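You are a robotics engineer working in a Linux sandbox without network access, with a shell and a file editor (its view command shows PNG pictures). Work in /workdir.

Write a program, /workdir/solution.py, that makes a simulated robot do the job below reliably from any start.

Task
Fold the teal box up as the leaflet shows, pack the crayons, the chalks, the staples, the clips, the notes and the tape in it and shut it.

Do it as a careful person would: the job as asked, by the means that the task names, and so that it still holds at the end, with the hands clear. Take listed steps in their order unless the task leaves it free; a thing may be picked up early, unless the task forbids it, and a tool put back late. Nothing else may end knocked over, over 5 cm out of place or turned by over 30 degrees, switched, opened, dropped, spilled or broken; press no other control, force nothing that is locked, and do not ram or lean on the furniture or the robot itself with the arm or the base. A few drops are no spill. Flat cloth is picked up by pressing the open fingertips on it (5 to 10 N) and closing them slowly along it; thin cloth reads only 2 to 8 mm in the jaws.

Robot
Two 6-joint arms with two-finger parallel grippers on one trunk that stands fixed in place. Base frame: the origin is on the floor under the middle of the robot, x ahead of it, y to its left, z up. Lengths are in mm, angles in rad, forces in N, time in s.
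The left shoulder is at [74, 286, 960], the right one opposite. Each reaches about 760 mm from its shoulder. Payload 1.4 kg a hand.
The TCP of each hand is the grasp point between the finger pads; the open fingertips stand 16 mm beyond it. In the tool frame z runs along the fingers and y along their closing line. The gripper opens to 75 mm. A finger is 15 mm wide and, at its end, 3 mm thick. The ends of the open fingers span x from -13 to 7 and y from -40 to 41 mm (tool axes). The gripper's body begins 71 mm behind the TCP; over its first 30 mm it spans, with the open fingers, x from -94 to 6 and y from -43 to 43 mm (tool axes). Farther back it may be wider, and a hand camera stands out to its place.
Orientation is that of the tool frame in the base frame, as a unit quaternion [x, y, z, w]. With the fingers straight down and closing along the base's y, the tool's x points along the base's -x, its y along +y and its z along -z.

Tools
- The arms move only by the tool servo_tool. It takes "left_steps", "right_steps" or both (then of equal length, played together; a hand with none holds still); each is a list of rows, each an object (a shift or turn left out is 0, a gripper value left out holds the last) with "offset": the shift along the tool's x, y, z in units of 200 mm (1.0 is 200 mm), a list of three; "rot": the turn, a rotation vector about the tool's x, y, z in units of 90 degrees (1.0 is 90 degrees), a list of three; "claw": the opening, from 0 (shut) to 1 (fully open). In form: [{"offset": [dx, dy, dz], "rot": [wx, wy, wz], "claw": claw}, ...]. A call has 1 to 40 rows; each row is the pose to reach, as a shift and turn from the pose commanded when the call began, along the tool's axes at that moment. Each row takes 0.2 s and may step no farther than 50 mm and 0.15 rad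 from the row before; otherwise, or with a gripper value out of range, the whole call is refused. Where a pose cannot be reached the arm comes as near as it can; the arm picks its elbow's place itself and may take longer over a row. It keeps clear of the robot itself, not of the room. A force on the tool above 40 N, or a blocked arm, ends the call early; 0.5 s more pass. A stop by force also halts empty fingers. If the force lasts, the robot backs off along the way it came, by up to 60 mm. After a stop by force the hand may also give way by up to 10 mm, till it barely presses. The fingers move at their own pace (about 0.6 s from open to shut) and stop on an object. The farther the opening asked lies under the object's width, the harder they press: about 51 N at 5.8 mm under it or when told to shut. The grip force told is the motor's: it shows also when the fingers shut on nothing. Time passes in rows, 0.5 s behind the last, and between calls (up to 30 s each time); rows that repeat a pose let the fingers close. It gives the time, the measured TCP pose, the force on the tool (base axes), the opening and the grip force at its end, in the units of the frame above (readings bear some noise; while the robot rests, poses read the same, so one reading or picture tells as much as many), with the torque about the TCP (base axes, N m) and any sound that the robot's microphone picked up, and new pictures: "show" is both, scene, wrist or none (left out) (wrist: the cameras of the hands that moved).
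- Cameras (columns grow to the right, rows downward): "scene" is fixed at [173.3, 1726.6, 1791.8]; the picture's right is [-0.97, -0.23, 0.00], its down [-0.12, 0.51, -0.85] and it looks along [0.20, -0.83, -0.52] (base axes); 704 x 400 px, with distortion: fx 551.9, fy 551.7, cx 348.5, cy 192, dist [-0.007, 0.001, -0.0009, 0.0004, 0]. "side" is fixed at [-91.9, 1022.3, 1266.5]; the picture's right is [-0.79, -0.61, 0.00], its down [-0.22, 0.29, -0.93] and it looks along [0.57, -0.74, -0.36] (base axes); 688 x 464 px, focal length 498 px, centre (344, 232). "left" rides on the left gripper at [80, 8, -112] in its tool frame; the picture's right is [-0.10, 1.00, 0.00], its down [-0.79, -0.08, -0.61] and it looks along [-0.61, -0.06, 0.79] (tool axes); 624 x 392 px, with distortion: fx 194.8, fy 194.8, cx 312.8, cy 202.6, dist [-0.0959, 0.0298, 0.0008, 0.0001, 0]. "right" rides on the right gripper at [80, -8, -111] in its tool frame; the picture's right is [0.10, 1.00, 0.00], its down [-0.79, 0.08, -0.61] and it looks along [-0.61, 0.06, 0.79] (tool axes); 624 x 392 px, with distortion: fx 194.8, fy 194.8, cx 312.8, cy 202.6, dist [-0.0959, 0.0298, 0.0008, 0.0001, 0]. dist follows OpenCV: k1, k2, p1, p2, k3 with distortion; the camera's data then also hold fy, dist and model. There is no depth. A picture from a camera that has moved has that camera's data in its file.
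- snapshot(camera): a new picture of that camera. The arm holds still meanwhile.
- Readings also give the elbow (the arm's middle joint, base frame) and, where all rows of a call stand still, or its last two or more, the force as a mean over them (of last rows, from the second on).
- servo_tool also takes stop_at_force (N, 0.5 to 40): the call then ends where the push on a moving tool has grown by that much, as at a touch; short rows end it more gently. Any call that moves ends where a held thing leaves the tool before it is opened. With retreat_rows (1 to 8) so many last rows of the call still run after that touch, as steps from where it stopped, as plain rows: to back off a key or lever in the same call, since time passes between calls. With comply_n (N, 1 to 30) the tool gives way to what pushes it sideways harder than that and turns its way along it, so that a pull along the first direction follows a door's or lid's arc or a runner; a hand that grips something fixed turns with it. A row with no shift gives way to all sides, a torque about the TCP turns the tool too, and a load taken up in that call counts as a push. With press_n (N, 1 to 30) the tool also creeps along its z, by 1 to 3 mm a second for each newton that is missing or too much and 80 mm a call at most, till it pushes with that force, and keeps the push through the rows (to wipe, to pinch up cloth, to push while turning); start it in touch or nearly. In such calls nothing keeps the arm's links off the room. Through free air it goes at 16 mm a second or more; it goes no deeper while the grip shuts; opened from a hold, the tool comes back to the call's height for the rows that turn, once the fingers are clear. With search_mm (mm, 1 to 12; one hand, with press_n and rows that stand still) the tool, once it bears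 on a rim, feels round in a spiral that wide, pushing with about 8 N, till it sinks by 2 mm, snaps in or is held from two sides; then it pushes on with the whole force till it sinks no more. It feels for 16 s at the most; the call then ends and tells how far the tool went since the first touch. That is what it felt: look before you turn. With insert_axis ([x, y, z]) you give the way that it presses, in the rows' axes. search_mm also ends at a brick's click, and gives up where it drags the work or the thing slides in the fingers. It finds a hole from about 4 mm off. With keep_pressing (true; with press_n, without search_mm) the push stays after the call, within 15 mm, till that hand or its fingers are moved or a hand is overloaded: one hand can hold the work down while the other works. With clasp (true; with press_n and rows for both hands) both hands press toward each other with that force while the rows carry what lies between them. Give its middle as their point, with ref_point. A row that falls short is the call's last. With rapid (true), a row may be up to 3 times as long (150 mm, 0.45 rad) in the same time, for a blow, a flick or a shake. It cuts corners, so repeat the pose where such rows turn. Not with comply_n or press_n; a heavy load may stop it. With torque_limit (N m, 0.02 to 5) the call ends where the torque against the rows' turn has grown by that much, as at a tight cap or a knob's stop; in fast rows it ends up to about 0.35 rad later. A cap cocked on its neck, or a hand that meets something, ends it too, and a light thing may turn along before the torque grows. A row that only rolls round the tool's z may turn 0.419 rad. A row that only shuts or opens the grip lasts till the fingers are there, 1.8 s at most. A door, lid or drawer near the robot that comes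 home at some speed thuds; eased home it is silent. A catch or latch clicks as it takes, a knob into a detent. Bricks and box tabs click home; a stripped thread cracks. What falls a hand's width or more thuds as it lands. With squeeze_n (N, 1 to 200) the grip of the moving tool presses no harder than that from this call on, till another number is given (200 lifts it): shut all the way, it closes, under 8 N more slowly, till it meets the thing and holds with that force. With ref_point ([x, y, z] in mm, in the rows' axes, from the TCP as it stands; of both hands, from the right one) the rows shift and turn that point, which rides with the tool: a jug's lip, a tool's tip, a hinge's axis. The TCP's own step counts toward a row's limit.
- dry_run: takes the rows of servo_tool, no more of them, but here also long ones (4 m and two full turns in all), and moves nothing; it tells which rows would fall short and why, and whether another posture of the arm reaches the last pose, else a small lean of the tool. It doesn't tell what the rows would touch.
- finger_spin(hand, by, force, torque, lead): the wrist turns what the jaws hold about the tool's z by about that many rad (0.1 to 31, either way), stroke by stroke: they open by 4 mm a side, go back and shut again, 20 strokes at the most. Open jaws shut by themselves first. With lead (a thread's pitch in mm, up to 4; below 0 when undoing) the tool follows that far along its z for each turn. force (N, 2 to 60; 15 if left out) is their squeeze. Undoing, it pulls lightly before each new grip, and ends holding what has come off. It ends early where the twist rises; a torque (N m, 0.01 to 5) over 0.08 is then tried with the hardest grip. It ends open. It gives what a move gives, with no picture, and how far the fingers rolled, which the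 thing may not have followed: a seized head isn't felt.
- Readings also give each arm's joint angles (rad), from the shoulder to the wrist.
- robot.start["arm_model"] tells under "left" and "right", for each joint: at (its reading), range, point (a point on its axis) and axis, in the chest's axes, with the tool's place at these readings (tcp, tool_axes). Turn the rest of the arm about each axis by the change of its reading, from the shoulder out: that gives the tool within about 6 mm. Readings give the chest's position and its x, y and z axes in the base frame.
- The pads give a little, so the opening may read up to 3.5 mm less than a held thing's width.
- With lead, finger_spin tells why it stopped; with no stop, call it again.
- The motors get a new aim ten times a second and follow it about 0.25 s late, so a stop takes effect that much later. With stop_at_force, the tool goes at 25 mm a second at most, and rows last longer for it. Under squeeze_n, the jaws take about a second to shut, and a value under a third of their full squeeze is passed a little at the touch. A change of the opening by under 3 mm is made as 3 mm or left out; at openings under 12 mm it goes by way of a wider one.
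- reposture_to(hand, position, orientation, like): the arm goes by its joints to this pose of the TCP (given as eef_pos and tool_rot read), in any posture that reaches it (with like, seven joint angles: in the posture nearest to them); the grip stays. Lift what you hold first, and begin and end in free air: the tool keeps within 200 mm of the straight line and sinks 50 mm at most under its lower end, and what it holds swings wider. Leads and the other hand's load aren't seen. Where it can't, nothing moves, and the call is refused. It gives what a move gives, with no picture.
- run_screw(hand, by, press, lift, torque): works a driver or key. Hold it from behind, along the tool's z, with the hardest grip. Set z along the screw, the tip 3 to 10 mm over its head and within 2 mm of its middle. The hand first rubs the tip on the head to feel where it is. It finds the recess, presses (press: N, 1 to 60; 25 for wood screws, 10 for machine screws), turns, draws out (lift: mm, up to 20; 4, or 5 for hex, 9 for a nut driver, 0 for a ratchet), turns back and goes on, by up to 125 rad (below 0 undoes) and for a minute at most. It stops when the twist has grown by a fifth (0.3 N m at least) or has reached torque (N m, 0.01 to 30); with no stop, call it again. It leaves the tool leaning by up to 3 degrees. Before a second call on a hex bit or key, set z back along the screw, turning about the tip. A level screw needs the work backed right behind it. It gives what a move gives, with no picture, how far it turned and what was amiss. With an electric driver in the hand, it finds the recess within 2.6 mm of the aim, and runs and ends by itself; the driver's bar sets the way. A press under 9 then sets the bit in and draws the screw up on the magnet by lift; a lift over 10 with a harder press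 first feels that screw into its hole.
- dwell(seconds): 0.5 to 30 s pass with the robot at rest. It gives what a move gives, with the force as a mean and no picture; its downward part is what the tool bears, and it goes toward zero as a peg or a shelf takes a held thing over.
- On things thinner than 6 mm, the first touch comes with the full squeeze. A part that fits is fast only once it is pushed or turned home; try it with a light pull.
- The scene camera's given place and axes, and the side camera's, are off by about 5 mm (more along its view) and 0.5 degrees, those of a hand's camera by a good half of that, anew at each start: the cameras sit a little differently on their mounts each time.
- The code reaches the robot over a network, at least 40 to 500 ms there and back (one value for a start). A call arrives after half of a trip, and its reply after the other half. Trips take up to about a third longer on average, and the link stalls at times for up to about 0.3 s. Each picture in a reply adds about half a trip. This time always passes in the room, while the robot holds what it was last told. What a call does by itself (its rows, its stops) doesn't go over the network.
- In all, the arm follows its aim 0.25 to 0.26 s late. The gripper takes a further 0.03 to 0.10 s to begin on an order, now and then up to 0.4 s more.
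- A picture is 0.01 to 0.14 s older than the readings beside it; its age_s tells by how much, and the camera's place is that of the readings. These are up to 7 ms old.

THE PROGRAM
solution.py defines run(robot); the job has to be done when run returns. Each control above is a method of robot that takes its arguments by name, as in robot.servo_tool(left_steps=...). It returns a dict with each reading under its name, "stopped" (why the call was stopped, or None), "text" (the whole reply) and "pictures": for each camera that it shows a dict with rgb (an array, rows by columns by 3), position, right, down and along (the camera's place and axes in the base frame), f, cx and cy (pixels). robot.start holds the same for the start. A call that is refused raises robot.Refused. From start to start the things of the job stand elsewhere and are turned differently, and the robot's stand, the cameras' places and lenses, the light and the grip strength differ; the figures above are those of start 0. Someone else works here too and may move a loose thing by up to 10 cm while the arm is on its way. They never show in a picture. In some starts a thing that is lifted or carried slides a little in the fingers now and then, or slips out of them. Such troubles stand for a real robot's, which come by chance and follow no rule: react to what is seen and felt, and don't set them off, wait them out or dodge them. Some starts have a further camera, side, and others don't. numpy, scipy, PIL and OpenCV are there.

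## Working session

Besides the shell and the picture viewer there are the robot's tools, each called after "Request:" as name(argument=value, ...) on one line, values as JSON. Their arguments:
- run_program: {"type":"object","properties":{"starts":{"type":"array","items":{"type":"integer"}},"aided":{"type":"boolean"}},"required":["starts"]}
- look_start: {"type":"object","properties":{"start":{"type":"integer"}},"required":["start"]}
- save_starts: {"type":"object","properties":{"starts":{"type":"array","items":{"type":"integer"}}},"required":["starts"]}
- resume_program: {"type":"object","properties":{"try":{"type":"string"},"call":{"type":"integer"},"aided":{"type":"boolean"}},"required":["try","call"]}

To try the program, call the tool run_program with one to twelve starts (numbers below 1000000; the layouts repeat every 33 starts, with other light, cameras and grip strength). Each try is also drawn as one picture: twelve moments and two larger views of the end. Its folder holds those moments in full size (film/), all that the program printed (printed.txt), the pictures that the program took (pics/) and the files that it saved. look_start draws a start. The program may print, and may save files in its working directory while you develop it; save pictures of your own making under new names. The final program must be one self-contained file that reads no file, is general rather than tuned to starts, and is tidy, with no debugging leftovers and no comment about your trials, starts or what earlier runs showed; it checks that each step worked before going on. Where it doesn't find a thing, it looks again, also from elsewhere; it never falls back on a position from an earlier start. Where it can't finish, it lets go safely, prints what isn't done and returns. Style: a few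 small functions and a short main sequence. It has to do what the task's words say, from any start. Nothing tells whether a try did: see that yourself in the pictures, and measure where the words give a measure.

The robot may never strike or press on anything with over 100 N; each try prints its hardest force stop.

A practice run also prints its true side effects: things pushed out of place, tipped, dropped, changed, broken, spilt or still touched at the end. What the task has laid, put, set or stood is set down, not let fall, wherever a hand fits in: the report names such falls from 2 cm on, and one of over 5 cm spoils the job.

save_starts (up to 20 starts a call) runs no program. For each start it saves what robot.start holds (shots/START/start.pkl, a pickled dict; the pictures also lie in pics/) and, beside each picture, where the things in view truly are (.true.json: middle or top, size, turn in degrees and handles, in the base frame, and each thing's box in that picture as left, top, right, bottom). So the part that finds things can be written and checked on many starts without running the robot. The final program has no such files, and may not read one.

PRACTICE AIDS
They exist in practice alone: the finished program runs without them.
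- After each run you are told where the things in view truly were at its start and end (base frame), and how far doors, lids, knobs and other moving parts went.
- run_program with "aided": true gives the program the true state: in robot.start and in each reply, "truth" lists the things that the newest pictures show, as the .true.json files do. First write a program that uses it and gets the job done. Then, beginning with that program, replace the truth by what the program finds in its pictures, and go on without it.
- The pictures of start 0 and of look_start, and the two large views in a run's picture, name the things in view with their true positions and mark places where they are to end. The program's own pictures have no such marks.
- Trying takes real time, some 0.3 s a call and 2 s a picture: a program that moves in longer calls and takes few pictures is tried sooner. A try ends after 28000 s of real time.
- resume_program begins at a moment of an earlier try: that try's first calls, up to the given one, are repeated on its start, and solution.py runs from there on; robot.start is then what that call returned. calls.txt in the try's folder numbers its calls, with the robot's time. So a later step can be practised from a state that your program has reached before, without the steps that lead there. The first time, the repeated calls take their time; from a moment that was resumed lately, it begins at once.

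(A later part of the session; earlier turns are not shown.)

```bash
cd /workdir; grep -H "^  !" runs/08[45]*/log.txt | grep -v "robot's body" | cut -c6-175; grep -H " pry \| fold \| flat " runs/08[45]*/log.txt | sed 's/runs.//; s/.log.txt//; s/_start/_/; s/  */ /g' | cut -c1-135
```

```text
084_start0/log.txt:  ! 55 ['stopped in row 3 (left hand): the arm was blocked (hand on something outside); the commanded pose is now the measured one']
084_start0/log.txt:  ! 69 ['stopped in row 7 (left hand): the arm was blocked (hand on something outside); the commanded pose is now the measured one']
084_start0/log.txt:  ! 82 ['stopped in row 26 (left hand): the arm was blocked (hand on something outside); the commanded pose is now the measured one']
084_start0/log.txt:  ! 95 ['stopped in row 23 (left hand): the arm was blocked (hand on something outside); the commanded pose is now the measured one']
084_start0/log.txt:  ! 157 ['stopped in row 1 (left hand): the force on the tool passed its limit at 40 N (the readings are from after the stop); the commanded pose is no
084_start0/log.txt:  ! 184 ['stopped in row 2 (left hand): the force on the tool passed its limit at 40 N (the readings are from after the stop); the commanded pose is no
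084_start0/log.txt:  ! 197 ['stopped in row 24 (left hand): the held thing left the tool; the commanded pose is now the measured one']
084_start1/log.txt:  ! 53 ['stopped in row 6 (left hand): the force on the tool passed its limit at 40 N (the readings are from after the stop); the commanded pose is now
084_start1/log.txt:  ! 78 ['stopped in row 24 (left hand): the held thing left the tool; the commanded pose is now the measured one']
084_start1/log.txt:  ! 107 ['stopped in row 4 (left hand): the force on the tool passed its limit at 40 N (the readings are from after the stop); the commanded pose is no
084_start1/log.txt:  ! 120 ['stopped in row 2 (left hand): the force on the tool passed its limit at 40 N (the readings are from after the stop); the commanded pose is no
084_start1/log.txt:  ! 133 ['stopped in row 2 (left hand): the force on the tool passed its limit at 40 N (the readings are from after the stop); the commanded pose is no
084_start1/log.txt:  ! 146 ['stopped in row 2 (left hand): the force on the tool passed its limit at 40 N (the readings are from after the stop); the commanded pose is no
084_start1/log.txt:  ! 159 ['stopped in row 3 (left hand): the force on the tool passed its limit at 40 N (the readings are from after the stop); the commanded pose is no
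084_start1/log.txt:  ! 172 ['stopped in row 2 (left hand): the force on the tool passed its limit at 40 N (the readings are from after the stop); the commanded pose is no
084_start2/log.txt:  ! 67 ['stopped in row 5 (left hand): the force on the tool passed its limit at 40 N (the readings are from after the stop); the commanded pose is now
084_start2/log.txt:  ! 97 ['the left forearm leant on something, up to 15 N']
084_start2/log.txt:  ! 100 ['the left forearm leant on something, up to 11 N']
085_start0/log.txt:  ! 91 ['the left forearm leant on something, up to 14 N', 'stopped in row 12 (left hand): the force on the tool passed its limit at 40 N (the readings
085_start0/log.txt:  ! 92 ['left hand out of reach, approached as far as the arm can: row 1 (row 1: joint 4 at its end (1 is at the shoulder); short by 6.0 mm and 0.087 r
085_start0/log.txt:  ! 93 ['left hand out of reach, approached as far as the arm can: row 1 (row 1: joint 4 at its end (1 is at the shoulder); short by 19.0 mm and 0.035 
085_start0/log.txt:  ! 130 ['stopped in row 8 (left hand): the force on the tool passed its limit at 40 N (the readings are from after the stop); the commanded pose is no
085_start0/log.txt:  ! 171 ['the left wrist leant on something, up to 26 N', 'stopped in row 17 (left hand): the held thing left the tool; the commanded pose is now the m
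085_start0/log.txt:  ! 172 ['the left wrist leant on something, up to 8 N']
085_start0/log.txt:  ! 173 ['the left wrist leant on something, up to 10 N']
085_start0/log.txt:  ! 192 ['stopped in row 6 (left hand): the held thing left the tool; the commanded pose is now the measured one']
085_start0/log.txt:  ! 346 ['stopped in row 5 (left hand): the force on the tool passed its limit at 43 N (the readings are from after the stop); the commanded pose is no
085_start1/log.txt:  ! 67 ['stopped in row 19 (left hand): the force on the tool passed its limit at 40 N (the readings are from after the stop); the commanded pose is no
085_start1/log.txt:  ! 83 ['stopped in row 6 (left hand): the force on the tool passed its limit at 40 N (the readings are from after the stop); the commanded pose is now
085_start1/log.txt:  ! 152 ['the left forearm leant on something, up to 29 N', 'stopped in row 17 (left hand): the force on the tool passed its limit at 51 N (the reading
085_start1/log.txt:  ! 153 ['left hand out of reach, approached as far as the arm can: row 1 (row 1: joint 4 at its end (1 is at the shoulder); short by 1.0 mm and 0.07 r
085_start1/log.txt:  ! 154 ['left hand out of reach, approached as far as the arm can: row 1 (row 1: joint 4 at its end (1 is at the shoulder); short by 23.0 mm and 0.052
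085_start1/log.txt:  ! 168 ['stopped in row 16 (right hand): the arm was blocked (hand on something outside); the commanded pose is now the measured one']
085_start8/log.txt:  ! 141 ['the left forearm leant on something, up to 5 N']
085_start8/log.txt:  ! 144 ['stopped in row 5 (left hand): the force on the tool passed its limit at 45 N (the readings are from after the stop); the commanded pose is no
085_start8/log.txt:  ! 146 ['left hand out of reach, approached as far as the arm can: row 6 (row 6: joint 6 at its end (1 is at the shoulder); short by 24.0 mm and 0.07 
085_start8/log.txt:  ! 177 ['the left wrist leant on something, up to 45 N', 'hardest press of base, trunk or arm so far: 44 N', 'stopped in row 8 (left hand): the arm wa
085_start8/log.txt:  ! 178 ['hardest press of base, trunk or arm so far: 44 N']
085_start8/log.txt:  ! 179 ['hardest press of base, trunk or arm so far: 44 N']
085_start8/log.txt:  ! 184 ['hardest press of base, trunk or arm so far: 44 N']
085_start8/log.txt:  ! 187 ['hardest press of base, trunk or arm so far: 44 N']
085_start8/log.txt:  ! 190 ['hardest press of base, trunk or arm so far: 44 N']
085_start8/log.txt:  ! 191 ['hardest press of base, trunk or arm so far: 44 N']
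085_start8/log.txt:  ! 192 ['hardest press of base, trunk or arm so far: 44 N']
085_start8/log.txt:  ! 193 ['hardest press of base, trunk or arm so far: 44 N']
085_start8/log.txt:  ! 195 ['hardest press of base, trunk or arm so far: 44 N']
085_start8/log.txt:  ! 198 ['hardest press of base, trunk or arm so far: 44 N']
085_start8/log.txt:  ! 199 ['hardest press of base, trunk or arm so far: 44 N']
085_start8/log.txt:  ! 200 ['hardest press of base, trunk or arm so far: 44 N']
085_start8/log.txt:  ! 203 ['hardest press of base, trunk or arm so far: 44 N']
085_start8/log.txt:  ! 206 ['hardest press of base, trunk or arm so far: 44 N']
085_start8/log.txt:  ! 209 ['hardest press of base, trunk or arm so far: 44 N']
085_start8/log.txt:  ! 212 ['hardest press of base, trunk or arm so far: 44 N']
085_start8/log.txt:  ! 215 ['hardest press of base, trunk or arm so far: 44 N']
085_start8/log.txt:  ! 218 ['hardest press of base, trunk or arm so far: 44 N']
085_start8/log.txt:  ! 223 ['hardest press of base, trunk or arm so far: 44 N']
085_start9/log.txt:  ! 117 ['stopped in row 13 (left hand): the force on the tool passed its limit at 48 N (the readings are from after the stop); the commanded pose is n
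085_start9/log.txt:  ! 141 ['stopped in row 10 (left hand): the held thing left the tool; the commanded pose is now the measured one']
084_0:109 fold 39 132 50 30 l [ 72.5 -10.4 10.8] F [-0.6 0.4 17.9] o 24.9 rs:138 rfe:-7 rbe:-7 box 460,147,741 -73 t0
084_0:112 flat l [71.2 -7.5 20.4] F [-1. -5.7 34.7] o 3.5 rs:79 rfe:-3 rbe:-3 box 461,147,741 -73 t0
084_0:125 fold 43 132 49 33 l [ 69.4 -12.3 10.9] F [-0.1 -0. 17.3] o 29.0 rs:134 rfe:-3 rbe:-3 box 461,149,741 -73 t0
084_0:128 flat l [ 73. -11.3 12. ] F [-0.4 -0.4 14.5] o 7.5 rs:148 rfe:-28 rbe:-29 box 461,149,741 -73 t0
084_0:146 pry l [-118.8 -15.2 24.3] F [-5.4 -2. 27.8] o 40.6 ls:54 box 459,157,741 -73 t0
084_0:173 pry l [-117.5 -15.4 22.7] F [-4.6 -2.2 25.1] o 38.0 ls:77 box 458,159,741 -74 t0
084_0:211 fold 41 132 50 32 l [-69. -14.3 14.7] F [-2.2 -1.9 25.6] o 26.4 ls:137 lfe:-6 lbe:-6 rs:88 box 460,150,741 -73 t0
084_0:214 flat l [-64.2 -13.1 9.5] F [ 1.2 -1.7 22.2] o 9.6 ls:163 lfe:-79 lbe:-79 rs:88 box 460,151,741 -73 t0
084_1:67 fold 23 132 50 20 l [103.1 -15.1 20.6] F [ 5.1 -2.8 24.6] o 40.6 rs:55 box 428,267,741 -62 t0
084_1:92 fold 40 132 50 31 l [ 72. -18. 11.8] F [-0.3 -1.6 27.5] o 27.1 rs:136 rfe:-4 rbe:-4 box 420,285,741 -63 t0
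084_1:95 flat l [ 68.8 -14.3 7.7] F [ 0.4 -1.6 24.7] o 7.4 rs:163 rfe:-79 rbe:-79 box 420,285,741 -63 t0
084_1:188 pry l [-120.6 -15.9 22.9] F [-5.2 -2.6 26.5] o 40.7 ls:54 box 411,299,741 -62 t0
084_2:56 pry l [-120.8 -14.9 24.7] F [-5.3 -1. 27.1] o 40.7 ls:54 box 356,118,741 -103 t0
084_2:81 fold 26 132 50 22 l [-84.2 -14.5 13.1] F [-3.4 -0.6 27.1] o 17.2 ls:139 lfe:-8 lbe:-8 box 357,119,741 -103 t0
084_2:96 fold 41 132 50 32 l [-70.8 -14.7 14.9] F [-0.7 -0.2 26.5] o 27.4 ls:137 lfe:-6 lbe:-6 box 357,118,741 -103 t0
084_2:99 flat l [-68.4 -12.7 10.1] F [ 1.9 0.2 24.7] o 7.4 ls:162 lfe:-79 lbe:-79 box 357,117,741 -103 t0
084_2:114 pry l [118.5 -20.2 15.9] F [ 4.5 0.4 23.1] o 40.4 rs:51 box 357,116,741 -102 t0
084_2:126 fold 26 132 50 22 l [ 87.1 -19.4 7.4] F [ 3. -0.5 25.1] o 17.2 rs:136 rfe:-5 rbe:-5 ls:97 box 359,120,741 -103 t0
084_2:141 fold 44 132 47 33 l [ 77.4 -19.6 11.6] F [ 4.2 1.4 23.5] o 27.7 rs:133 ls:97 box 362,123,741 -103 t0
084_2:144 flat l [ 68.8 -20.1 5.9] F [ 0. -0.8 24.8] o 9.2 rs:162 rfe:-79 rbe:-79 ls:97 box 362,123,741 -103 t0
085_0:56 pry l [-119.3 15.9 25.5] F [-4.8 -3.1 24.3] o 40.6 ls:54 box 462,126,741 -69 t0
085_0:68 fold 24 117 50 32 l [-87.2 18.2 18.4] F [-3.2 -2.3 24.3] o 26.4 ls:123 box 464,126,741 -69 t0
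085_0:90 fold 36 132 50 28 l [-75. -16. 12.8] F [-1.4 -3.8 22.2] o 23.8 ls:136 lfe:-3 lbe:-3 box 471,168,741 -102 t0
085_0:114 fold 45 132 46 33 l [-67.7 -16.3 14.4] F [-0.7 -3.2 22.8] o 28.1 ls:139 lfe:-10 lbe:-10 box 472,162,741 -101 t0
085_0:117 flat l [-68.9 -16.8 10.2] F [ 0.3 -1.1 25.3] o 9.6 ls:161 lfe:-70 lbe:-70 box 472,162,741 -101 t0
085_0:146 pry l [118.9 -17.4 16.3] F [ 2.7 -1.2 18.4] o 40.3 rs:59 box 474,160,741 -101 t0
085_0:158 fold 27 117 50 34 l [ 89.9 -15.6 11.2] F [ 2.3 -3.3 20.2] o 28.4 rs:120 ls:92 box 476,160,741 -101 t0
085_0:170 fold 35 132 50 28 l [ 76.2 -14.9 10.1] F [ 0.4 -1.3 20.8] o 23.2 rs:138 rfe:-8 rbe:-8 ls:92 box 479,166,741 -102 t0
085_0:191 fold 47 132 44 34 l [ 68.7 -15.9 12.3] F [-0.1 -1.2 25.4] o 30.4 rs:138 rfe:-9 rbe:-9 ls:82 box 449,171,741 -95 t0
085_0:209 fold 46 132 45 34 l [ 74.3 -15.4 12.2] F [ 1.4 -1.8 22.6] o 28.4 rs:135 rfe:-6 rbe:-6 ls:82 box 451,183,741 -97 t0
085_0:212 flat l [ 75.1 -14.9 9.7] F [ 0.8 -0.4 24.2] o 10.4 rs:156 rfe:-54 rbe:-54 ls:82 box 451,183,741 -97 t0
085_1:56 pry l [118.2 -19.3 18.4] F [ 4.6 -1.8 17. ] o 40.7 rs:52 box 432,254,741 -61 t0
085_1:97 fold 36 117 27 31 l [ 78.2 -17.4 7. ] F [ 1.7 -0.8 22.9] o 28.4 rs:132 box 425,277,741 -63 t0
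085_1:109 fold 40 132 50 31 l [ 72.9 -16.1 12.1] F [-0.1 -1.2 26.4] o 26.6 rs:137 rfe:-6 rbe:-6 box 426,278,741 -63 t0
085_1:112 flat l [ 69.9 -14.2 8.5] F [-0.5 -1.2 21.8] o 6.4 rs:162 rfe:-77 rbe:-78 box 426,279,741 -63 t0
085_1:127 pry l [-105.9 -14.4 5.2] F [-3. -4.1 18.8] o 0.0 ls:19 rs:94 box 427,279,742 -63 t0
085_1:139 fold 25 117 50 33 l [-91. -16.2 16.6] F [-1.2 -1.4 22.3] o 27.4 ls:122 rs:94 box 426,280,741 -63 t0
085_1:151 fold 36 132 50 28 l [-77.2 -14.1 14. ] F [-3.3 -2.2 23.9] o 23.8 ls:135 lfe:-1 lbe:-1 rs:94 box 427,279,741 -63 t0
085_4:56 pry l [114.7 -13.8 16.9] F [ 1.7 0.2 19.9] o 40.7 rs:52 box 342,160,741 14 t0
085_4:68 fold 25 117 50 33 l [ 87.2 -13.2 11.7] F [-1.6 -0.3 23.1] o 28.1 rs:121 box 337,159,741 14 t0
085_4:80 fold 35 132 50 28 l [ 76. -15. 11.9] F [-3.4 1.2 24.9] o 23.6 rs:138 rfe:-7 rbe:-7 box 332,158,741 13 t0
085_8:113 pry l [-120.4 17.3 24.4] F [-6.2 -1.7 24.3] o 40.4 ls:54 box 286,99,741 -91 t0
085_8:128 fold 25 117 50 33 l [-91.6 17.5 18.1] F [-2.7 0.3 24. ] o 28.0 ls:122 box 286,99,741 -91 t0
085_8:140 fold 38 132 50 30 l [-72.9 17.8 15.7] F [-1.6 -0.3 24.3] o 25.6 ls:136 lbe:-3 lfe:-3 box 286,99,741 -91 t0
085_8:143 flat l [-70.4 17.6 17.8] F [ 1. 3.3 18.8] o 12.4 ls:157 lbe:-60 lfe:-59 box 282,101,741 -92 t0
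085_8:164 fold 27 117 50 34 l [86.7 8. 14.3] F [-0.8 -0.7 23.6] o 29.6 rs:125 rbe:-1 ls:92 box 297,91,741 -89 t0
085_8:176 fold 38 132 50 30 l [75. 8.2 11.4] F [ 1.4 0.2 23.3] o 25.0 rs:137 rbe:-7 rfe:-7 ls:92 box 298,91,741 -89 t0
085_8:194 fold 46 132 45 34 l [68.4 8. 11.6] F [ 0.9 -0.8 24.9] o 29.8 rs:137 rbe:-7 rfe:-7 ls:92 box 298,99,741 -90 t0
085_8:197 flat l [70.9 9.5 10.7] F [ 1.6 -1.1 20.2] o 10.0 rs:156 rbe:-56 rfe:-55 ls:92 box 298,99,741 -90 t0
085_9:82 pry l [-117.8 12.4 21.1] F [-5.4 0.9 21.5] o 40.2 ls:52 box 514,314,741 43 t0
085_9:94 fold 27 117 50 34 l [-86.6 12.9 13.4] F [-10.4 7.4 26.9] o 28.2 ls:122 box 514,314,741 43 t0
085_9:116 fold 36 132 50 28 l [-76.8 16.3 9.7] F [-2. 0.5 22.5] o 23.0 ls:137 lbe:-5 lfe:-5 box 476,309,741 73 t0
085_9:140 fold 47 132 44 34 l [-65.9 16.1 9.9] F [-2.3 0.2 24.1] o 29.6 ls:140 lbe:-34 lfe:-34 box 480,313,741 70 t0
085_9:166 pry l [117.7 16.8 17.6] F [ 2.5 -0.8 16.7] o 40.6 rs:53 rbe:1 rlw:1 box 487,331,741 71 t0
085_9:178 fold 27 117 50 34 l [85.5 17.7 10.9] F [ 0. -0.8 20.8] o 29.0 rs:124 rlw:1 box 486,328,741 71 t0
```

```bash
cd /workdir; ls; wc -l src/*.py
```

```text
__pycache__
b1.pkl
b1.py
b1a.py
b2.py
bench.py
cache.py
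cal1.pkl
cal1.py
cal2.py
cases
cases.py
col.py
cs.py
dbg.py
dry1.py
dry2.py
dry_all.pkl
dv.py
ed.py
ex_ear.py
feas.py
kin.py
kin0.py
kp.py
lay.py
lay2.py
lg.py
mis.py
mk.py
mock.py
mockall.py
mont.py
outl.pkl
outl.py
pics
plan.py
runs
sh.py
shots
sol.py
solution.py
src
src_083
src_085
src_old
start0
t1.py
tmap.py
up.py
v
wrong.py
xl.py
   99 src/a_geom.py
   83 src/b_view.py
  206 src/c_box.py
   55 src/c_things.py
  268 src/d_arm.py
  201 src/e_look.py
   60 src/e_map.py
  204 src/f_plan.py
  114 src/g_fold.py
  180 src/h_tray.py
  114 src/i_pack.py
  111 src/j_lid.py
   72 src/k_main.py
    6 src/z_dev.py
 1773 total
```

```bash
cd /workdir; cat src/a_geom.py src/b_view.py src/c_box.py
```

```text
"""Fold a mailer box up from its flat blank, pack six things in it and shut it.

Lengths are in mm, forces in N and angles in degrees (joints in rad).  The box frame lies on the table under the
middle of the box's floor, with y toward the lid.  The hands' cameras measure the box before and after each step.
"""
import collections
import contextlib
import itertools

import cv2
import numpy as np
from numpy.linalg import inv, norm
from scipy.ndimage import map_coordinates
from scipy.optimize import least_squares, minimize
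from scipy.spatial import ConvexHull
from scipy.spatial.transform import Rotation

X, Y, Z = np.eye(3)
TABLE = 740.0


class Failed(Exception):
    """A step did not work, even when tried again."""


class Stopped(Exception):
    """A move ended early."""


def require(done, trouble):
    if not done:
        raise Failed(trouble)


# ---------------------------------------------------------------- geometry

def rot(vector):
    return cv2.Rodrigues(np.asarray(vector, float))[0]


def rotvec(matrix):
    return Rotation.from_matrix(matrix).as_rotvec()


def pose(matrix=np.eye(3), point=(0, 0, 0)):
    result = np.eye(4)
    result[:3, :3], result[:3, 3] = matrix, point
    return result


def shift(x, y, z):
    return pose(point=(x, y, z))


def turn(axis, angle, about=(0, 0, 0)):
    matrix = rot(np.multiply(axis, np.radians(angle)))
    return pose(matrix, about - matrix @ about)


def apply(frame, points):
    return np.asarray(points, float) @ frame[:3, :3].T + frame[:3, 3]


def spots_at(poses, points):
    """The points as carried by each of the poses."""
    return np.swapaxes(poses[..., :3, :3] @ np.transpose(points) + poses[..., :3, 3:], -1, -2)


def blend(a, b, part):
    return pose(a[:3, :3] @ rot(rotvec(a[:3, :3].T @ b[:3, :3]) * part), a[:3, 3] + (b[:3, 3] - a[:3, 3]) * part)


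def apart(a, b):
    """The distance and the angle between two poses."""
    return norm(a[:3, 3] - b[:3, 3]), np.degrees(norm(rotvec(a[:3, :3].T @ b[:3, :3])))


def on_table(x, y, yaw):
    return shift(x, y, TABLE) @ turn(Z, yaw)


def heading(vector):
    return np.degrees(np.arctan2(vector[1], vector[0]))


def place_of(frame):
    return np.array([frame[0, 3], frame[1, 3], heading(frame[:, 0])])


def wrap(angle):
    return (angle + 180) % 360 - 180


def cos_sin(angle):
    return np.cos(np.radians(angle)), np.sin(np.radians(angle))


def unit(vectors):
    return vectors / np.maximum(norm(vectors, axis=-1, keepdims=True), 1e-9)
# ---------------------------------------------------------------- pictures

class View:
    """A picture with its lens and its camera's pose."""

    def __init__(self, picture):
        axes = np.array([picture['right'], picture['down'], picture['along']], float).T
        self.pose = pose(Rotation.from_matrix(axes).as_matrix(), picture['position'])
        self.focal = np.array([picture['f'], picture.get('fy', picture['f'])])
        self.centre = np.array([picture['cx'], picture['cy']])
        self.dist = np.array(picture.get('dist', np.zeros(5)), float)
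        self.rgb = cv2.GaussianBlur(np.asarray(picture['rgb'], np.float32), (0, 0), 0.8)
        red, green, blue = cv2.split(self.rgb)
        self.tint = green - red
        self.purity = self.tint / (green + red + 8)
        self.teal = (self.purity > 0.22) & (blue > 0.65 * green) & (blue < 1.45 * green)
        self.clear = np.pad(np.ones(np.subtract(self.teal.shape, 6), np.uint8), 3)
        bright = self.rgb.max(2)
        grey = np.ptp(self.rgb, axis=2) <= 0.2 * bright
        white = np.median(self.rgb[grey & (bright >= np.percentile(bright[grey], 70))], 0)
        self.hue, self.colour, self.value = cv2.split(cv2.cvtColor(self.rgb / white, cv2.COLOR_RGB2HSV))

    def project(self, points):
        """Pixels of points given in the camera's frame."""
        flat = np.clip(points[..., :2] / np.maximum(points[..., 2:], 1e-3), -3, 3)
        x, y = flat[..., 0], flat[..., 1]
        k1, k2, p1, p2, k3 = self.dist
        r = x * x + y * y
        gain = 1 + r * (k1 + r * (k2 + r * k3))
        bent = [x * gain + 2 * p1 * x * y + p2 * (r + 2 * x * x), y * gain + 2 * p2 * x * y + p1 * (r + 2 * y * y)]
        return np.stack(bent, -1) * self.focal + self.centre

    def rays(self, pixels):
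        flat = ((np.asarray(pixels, float) - self.centre) / self.focal).reshape(-1, 1, 2)
        flat = cv2.undistortPointsIter(flat, np.eye(3), self.dist, None, None, (cv2.TERM_CRITERIA_COUNT, 12, 0))[:, 0]
        return np.c_[flat, np.ones(len(flat))]

    def on_plane(self, pixels, height):
        """Where the pixels' rays meet a level plane."""
        rays = self.rays(pixels) @ self.pose[:3, :3].T
        return self.pose[:3, 3] + rays * ((height - self.pose[2, 3]) / np.minimum(rays[:, 2:], -1e-3))

    def hide(self, pixels, margin=3):
        """Leave the hull of these pixels out of all measuring."""
        hull = cv2.convexHull(np.int32(pixels))
        cv2.fillConvexPoly(self.clear, hull, 0)
        cv2.polylines(self.clear, [hull], True, 0, 2 * margin)

    def outline(self, points, along, outward):
        """Pixels of outline points and the outward normals there."""
        pixels = self.project(points)
        normals = unit(self.project(points + along) - pixels)[:, ::-1] * [1, -1]
        return pixels, normals * np.sign(((self.project(points + outward) - pixels) * normals).sum(1))[:, None]


def sample(image, pixels, order=1):
    return map_coordinates(image, [pixels[..., 1], pixels[..., 0]], order=order, output=np.float32)


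def find_edges(image, pixels, normals, reach, gate=None):
    """Seek along each normal where the image falls most steeply; give that pixel and the fall."""
    steps = np.arange(-reach - 1, reach + 1.01, 0.5)
    spots = pixels[:, None] + normals[:, None] * steps[:, None]
    fall = sample(image, spots - normals[:, None]) - sample(image, spots + normals[:, None])
    allowed = 1 if gate is None else gate(spots - 2 * normals[:, None], spots + 2 * normals[:, None])
    best = (fall * allowed * (1 - 0.5 * (steps / reach) ** 2))[:, 2:-2].argmax(1) + 2
    rows = np.arange(len(pixels))
    near = best[:, None] + np.arange(-2, 3)
    weights = np.maximum(fall[rows[:, None], near], 0) ** 3 + 1e-9
    offsets = (steps[near] * weights).sum(1) / weights.sum(1)
    return pixels + normals * offsets[:, None], (fall * allowed)[rows, best]


def settle(misses, start, slack, scale):
    """Robust least squares on pixel misses, each unknown held near zero within its slack; gives its spread too."""
    x = np.array(start, float)
    for _ in range(3):
        miss = misses(x)
        slopes = np.array([(misses(x + 0.01 * step) - miss) / 0.01 for step in np.eye(len(x))])
        weighted = slopes / (1 + (miss / scale) ** 2) / (2 * scale) ** 2
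        spread = inv(weighted @ slopes.T + np.diag(slack ** -2.0))
        x = x - spread @ (weighted @ miss + x / slack ** 2)
    return x, np.sqrt(np.diag(spread))
# ---------------------------------------------------------------- the box and how it is seen

CARD = 3.0


def mirrored(half):
    return half + [(-x, y) for x, y in reversed(half)]


def blank():
    """The panels: name -> parent, outward direction, distance of the hinge, outline."""
    panels = {
        'floor': (None, Y, 0, mirrored([(106.5, -74), (106.5, 74)])),
        'front wall': ('floor', -Y, 74, mirrored([(106.5, -119.1), (106.5, -74)])),
        'wall top': ('front wall', -Y, 119.1, mirrored([(103.9, -125.9), (103.9, -119.1)])),
        'inner wall': ('wall top', -Y, 125.9, mirrored(
            [(42, -169), (42, -172), (77, -172), (77, -169), (101.3, -169), (103.7, -125.9)])),
        'back wall': ('floor', Y, 74, mirrored([(106.5, 74), (106.5, 118.8)])),
        'lid': ('back wall', Y, 118.8, mirrored([(102.3, 118.8), (102.3, 257)])),
        'tuck': ('lid', Y, 257, mirrored([(97.8, 257), (85.4, 294.1)]))}
    right = {
        'side': ('floor', X, 106.5, [(106.5, -70.7), (152, -70.7), (152, 70.7), (106.5, 70.7)]),
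        'front ear': ('side', -Y, 70.7, [(109.5, -70.7), (109.5, -129.4), (140, -129.4), (150, -109.7), (150, -70.7)]),
        'back ear': ('side', Y, 70.7, [(150, 70.7), (150, 103.6), (140, 123.3), (109.5, 123.3), (109.5, 70.7)]),
        'wing': ('lid', X, 102.3, [(102.3, 126), (112, 130.5), (121, 137), (130.5, 149.5), (139.2, 166.8),
                                   (139.2, 236), (102.3, 251.2)])}
    for side, sign in (('right ', 1), ('left ', -1)):
        for name, (parent, outward, hinge, outline) in right.items():
            panels[side + name] = (side + parent if parent == 'side' else parent, outward * [sign, 1, 1], hinge,
                                   [(sign * x, y) for x, y in outline[::sign]])
    return panels


PANELS = blank()
NAMES = list(PANELS)
SIDES = ['left side', 'right side']
HINGES = np.array([outward * distance + Z * CARD / 2 for _, outward, distance, _ in PANELS.values()])
HINGE_AXES = np.array([np.cross(outward, Z) for _, outward, _, _ in PANELS.values()])
SLOTS = [[(x, -70), (x, -65), (x + 36.5, -65), (x + 36.5, -70)] for x in (-77.5, 41)]


def panel_map():
    """Which panel lies where in the flat blank, in cells of a quarter millimetre."""
    cells = np.full((2000, 1300), 255, np.uint8)
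    for index, outline in [*enumerate(panel[3] for panel in PANELS.values()), *((255, slot) for slot in SLOTS)]:
        cv2.fillPoly(cells, [np.int32((np.add(outline, [162, 190]) * 4).round())], index)
    return cells


def rim_points():
    """Points along the panels' rims in the flat blank: their panels, places and directions."""
    found = []
    for index, outline in [*enumerate(panel[3] for panel in PANELS.values()), *((0, slot) for slot in SLOTS)]:
        corners = np.c_[outline, np.full(len(outline), CARD / 2)]
        for a, b in zip(corners, np.roll(corners, -1, 0)):
            count = int(norm(b - a) / 5) if norm(b - a) > 9 else 0
            found += [(index, a + (b - a) * (k + 0.5) / count, unit(b - a)) for k in range(count)]
    return map(np.array, zip(*found))


def owners(points):
    """The panels in which these points of the flat blank lie."""
    column, row = np.clip(points[..., 0] * 4 + 648.5, 0, 1299), np.clip(points[..., 1] * 4 + 760.5, 0, 1999)
    return PANEL_MAP.take(np.int32(row) * 1300 + np.int32(column))


PANEL_MAP = panel_map()
RIM_PANEL, RIM_POINT, RIM_ALONG = rim_points()
RIM_CREASE = owners(RIM_POINT + np.cross(RIM_ALONG, Z)) < 255


def borne_by(names):
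    """The numbers of these panels and of all that hang on them."""
    found = set(names)
    for name, (parent, *_) in PANELS.items():
        found |= {name} if parent in found else set()
    return [NAMES.index(name) for name in found]


def panel_frames(angles):
    """For each panel, the pose that takes it from the flat blank to its place in the box frame."""
    frames = np.tile(np.eye(4), (len(NAMES), 1, 1))
    frames[:, :3, :3] = Rotation.from_rotvec(HINGE_AXES * np.radians([[angles[name]] for name in NAMES])).as_matrix()
    frames[:, :3, 3] = HINGES - carried(frames, HINGES, 0)
    for index, name in enumerate(NAMES[1:], 1):
        frames[index] = frames[NAMES.index(PANELS[name][0])] @ frames[index]
    return frames


def carried(frames, points, weight=1):
    return np.einsum('nij,nj->ni', frames[:, :3, :3], points) + weight * frames[:, :3, 3]


def cast(frames, rays, panels=range(len(NAMES))):
    """For rays from the frames' origin: the depth at which each meets these panels, and whether on a teal face."""
    back = np.float32(inv(frames[panels]))
    eyes, local = back[:, None, :3, 3:], (back[:, :3, :3] @ np.float32(rays.T))[:, None]
    height = eyes[:, :, 2] - CARD / 2
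    reach = (np.sign(height) * np.float32([[1], [0], [-1]]) * CARD / 2 - height) / (local[:, :, 2] + 1e-9)
    spots = np.moveaxis(eyes[:, :, :2] + local[:, :, :2] * reach[:, :, None], 2, -1)
    reach[(owners(spots) != np.reshape(panels, (-1, 1, 1))) | (reach <= 0)] = np.inf
    faces = np.where(abs(height[:, 0]) > CARD / 2, reach[:, 0], np.inf).min(0, initial=np.inf)
    depth = reach.min((0, 1), initial=np.inf)
    return depth, np.isfinite(faces) & (faces == depth)


def visible_rim(view, frames):
    """The rim points where a teal face should be seen to end: panels, places in the blank, pixels, normals."""
    facing = np.sign(inv(frames)[:, 2, 3] - CARD / 2)[RIM_PANEL]
    flat, own = RIM_POINT + np.outer(facing, Z) * CARD / 2, frames[RIM_PANEL]
    points = carried(own, flat)
    pixels, normals = view.outline(points, carried(own, RIM_ALONG, 0), carried(own, np.cross(RIM_ALONG, Z), 0))
    depth, inside = cast(frames, view.rays(pixels - 1.5 * normals))
    beyond, outside = cast(frames, view.rays(pixels + normals))
    good = inside & ~outside & (abs(depth - points[:, 2]) < 10) & (points[:, 2] > 30)
    good &= (sample(view.clear, pixels, 0) > 0) & (np.isinf(beyond) | ~RIM_CREASE)
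    return RIM_PANEL[good], flat[good], pixels[good], normals[good]


def teal_edges(view, pixels, normals, reach):
    """Seek where the teal ends along each normal; gives that pixel and whether there is such an edge."""
    def gate(inner, outer):
        purity = sample(view.purity, inner)
        return (purity > 0.22) & (sample(view.purity, outer) < 0.7 * purity) & (sample(view.clear, outer, 0) > 0)

    edges, fall = find_edges(view.tint, pixels, normals, reach, gate)
    return edges, fall > 4


def fit_box(view, frame, angles, loose, reaches, pivot, tilt, unknown=()):
    """Fit the box's pose and its loose angles (name -> slack) to the teal edges, but for those of unknown panels.

    Gives the pose, the angles, the spreads of the unknowns and the share of the expected edges that was found.
    """
    def state(x):
        moved = frame @ shift(*(pivot + x[3:6])) @ pose(rot(np.radians(x[:3]))) @ shift(*-pivot)
        return moved, {**angles, **{name: angles[name] + change for name, change in zip(loose, x[6:])}}

    def frames_of(x):
        moved, bent = state(x)
        return inv(view.pose) @ moved @ panel_frames(bent)

    slack = np.r_[tilt, tilt, 10, 30, 30, 5 * tilt, list(loose.values())]
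    x, spread, share = 0 * slack, slack, 0
    for reach in reaches:
        panels, flat, pixels, normals = visible_rim(view, frames_of(x))
        edges, good = teal_edges(view, pixels, normals, reach)
        good &= ~np.isin(panels, borne_by(unknown))
        if good.sum() < 25:
            return frame, angles, slack, 0

        def misses(x):
            return ((view.project(carried(frames_of(x)[panels], flat)) - edges) * normals).sum(1)[good]

        x, spread = settle(misses, x, slack, reach / 4)
        share = (abs(misses(x)) < 1.2).sum() / len(good)
    return *state(x), spread, share


class Coverage:
    """Where a view shows teal, and where neither that nor shadow or print, on a coarse grid."""

    def __init__(self, view, frame, angles, moving=()):
        pixels = np.argwhere(view.clear[::4, ::4])[:, ::-1] * 4
        bright = np.uint8(~view.teal & (view.value > 0.16)) * view.clear
        _, parts, stats, _ = cv2.connectedComponentsWithStats(cv2.morphologyEx(bright, cv2.MORPH_OPEN, np.ones((9, 9))))
        other = (parts > 0) & (stats[parts, cv2.CC_STAT_AREA] > 3000)
        self.teal, self.other = view.teal[pixels[:, 1], pixels[:, 0]], other[pixels[:, 1], pixels[:, 0]]
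        self.teal &= (abs(apply(inv(frame), view.on_plane(pixels, TABLE)) - Y * 60) < [190, 270, 50]).all(1)
        self.rays, self.camera, self.moving = view.rays(pixels), inv(view.pose) @ frame, borne_by(moving)
        self.still = cast(self.camera @ panel_frames(angles), self.rays, np.setdiff1d(range(len(NAMES)), self.moving))

    def mismatch(self, angles):
        """In how many spots teal is missing on the card or shows beside it, and in how many the card is in view."""
        depth, expected = cast(self.camera @ panel_frames(angles), self.rays, self.moving)
        depth, expected = np.minimum(depth, self.still[0]), expected | self.still[1]
        return (expected & self.other | self.teal & np.isinf(depth)).sum(), max(expected.sum(), 1)


def evidence(view, frame, angles, guesses):
    """How well a picture bears out each of these guesses at some of the angles."""
    coverage, scores = Coverage(view, frame, angles, guesses[0]), []
    for guess in guesses:
        found = teal_edges(view, *visible_rim(view, coverage.camera @ panel_frames({**angles, **guess}))[2:], 2.5)[1]
        scores.append(found.sum() - 0.6 * (~found).sum() - 0.25 * coverage.mismatch({**angles, **guess})[0])
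    return np.array(scores)


def search_box(views, angles, places):
    """The place on the table (x, y, yaw), at or near one of those given, where the card covers most teal."""
    rows, columns = np.mgrid[20:2000:56, 20:1300:56].reshape(2, -1)
    owner = PANEL_MAP[rows, columns]
    flat = np.c_[columns / 4 - 162, rows / 4 - 190, 0 * rows + CARD / 2][owner < 255]
    points = carried(panel_frames(angles)[owner[owner < 255]], flat)
    maps = [cv2.GaussianBlur(np.float32(view.teal * 1.3 - 0.3) * view.clear, (0, 0), 2) for view in views]

    def cover(place):
        return sum(sample(image, view.project(apply(inv(view.pose) @ on_table(*place), points))).mean()
                   for view, image in zip(views, maps)) / len(views)

    tries = [minimize(lambda place: -cover(place), start, method='Nelder-Mead',
                      options={'initial_simplex': start + np.vstack([np.zeros(3), np.diag([20, 20, 10])]),
                               'xatol': 0.5, 'fatol': 1})
             for start in np.array(sorted(places, key=cover)[-6:], float)]
    best = min(tries, key=lambda result: result.fun)
    return best.x, -best.fun
```

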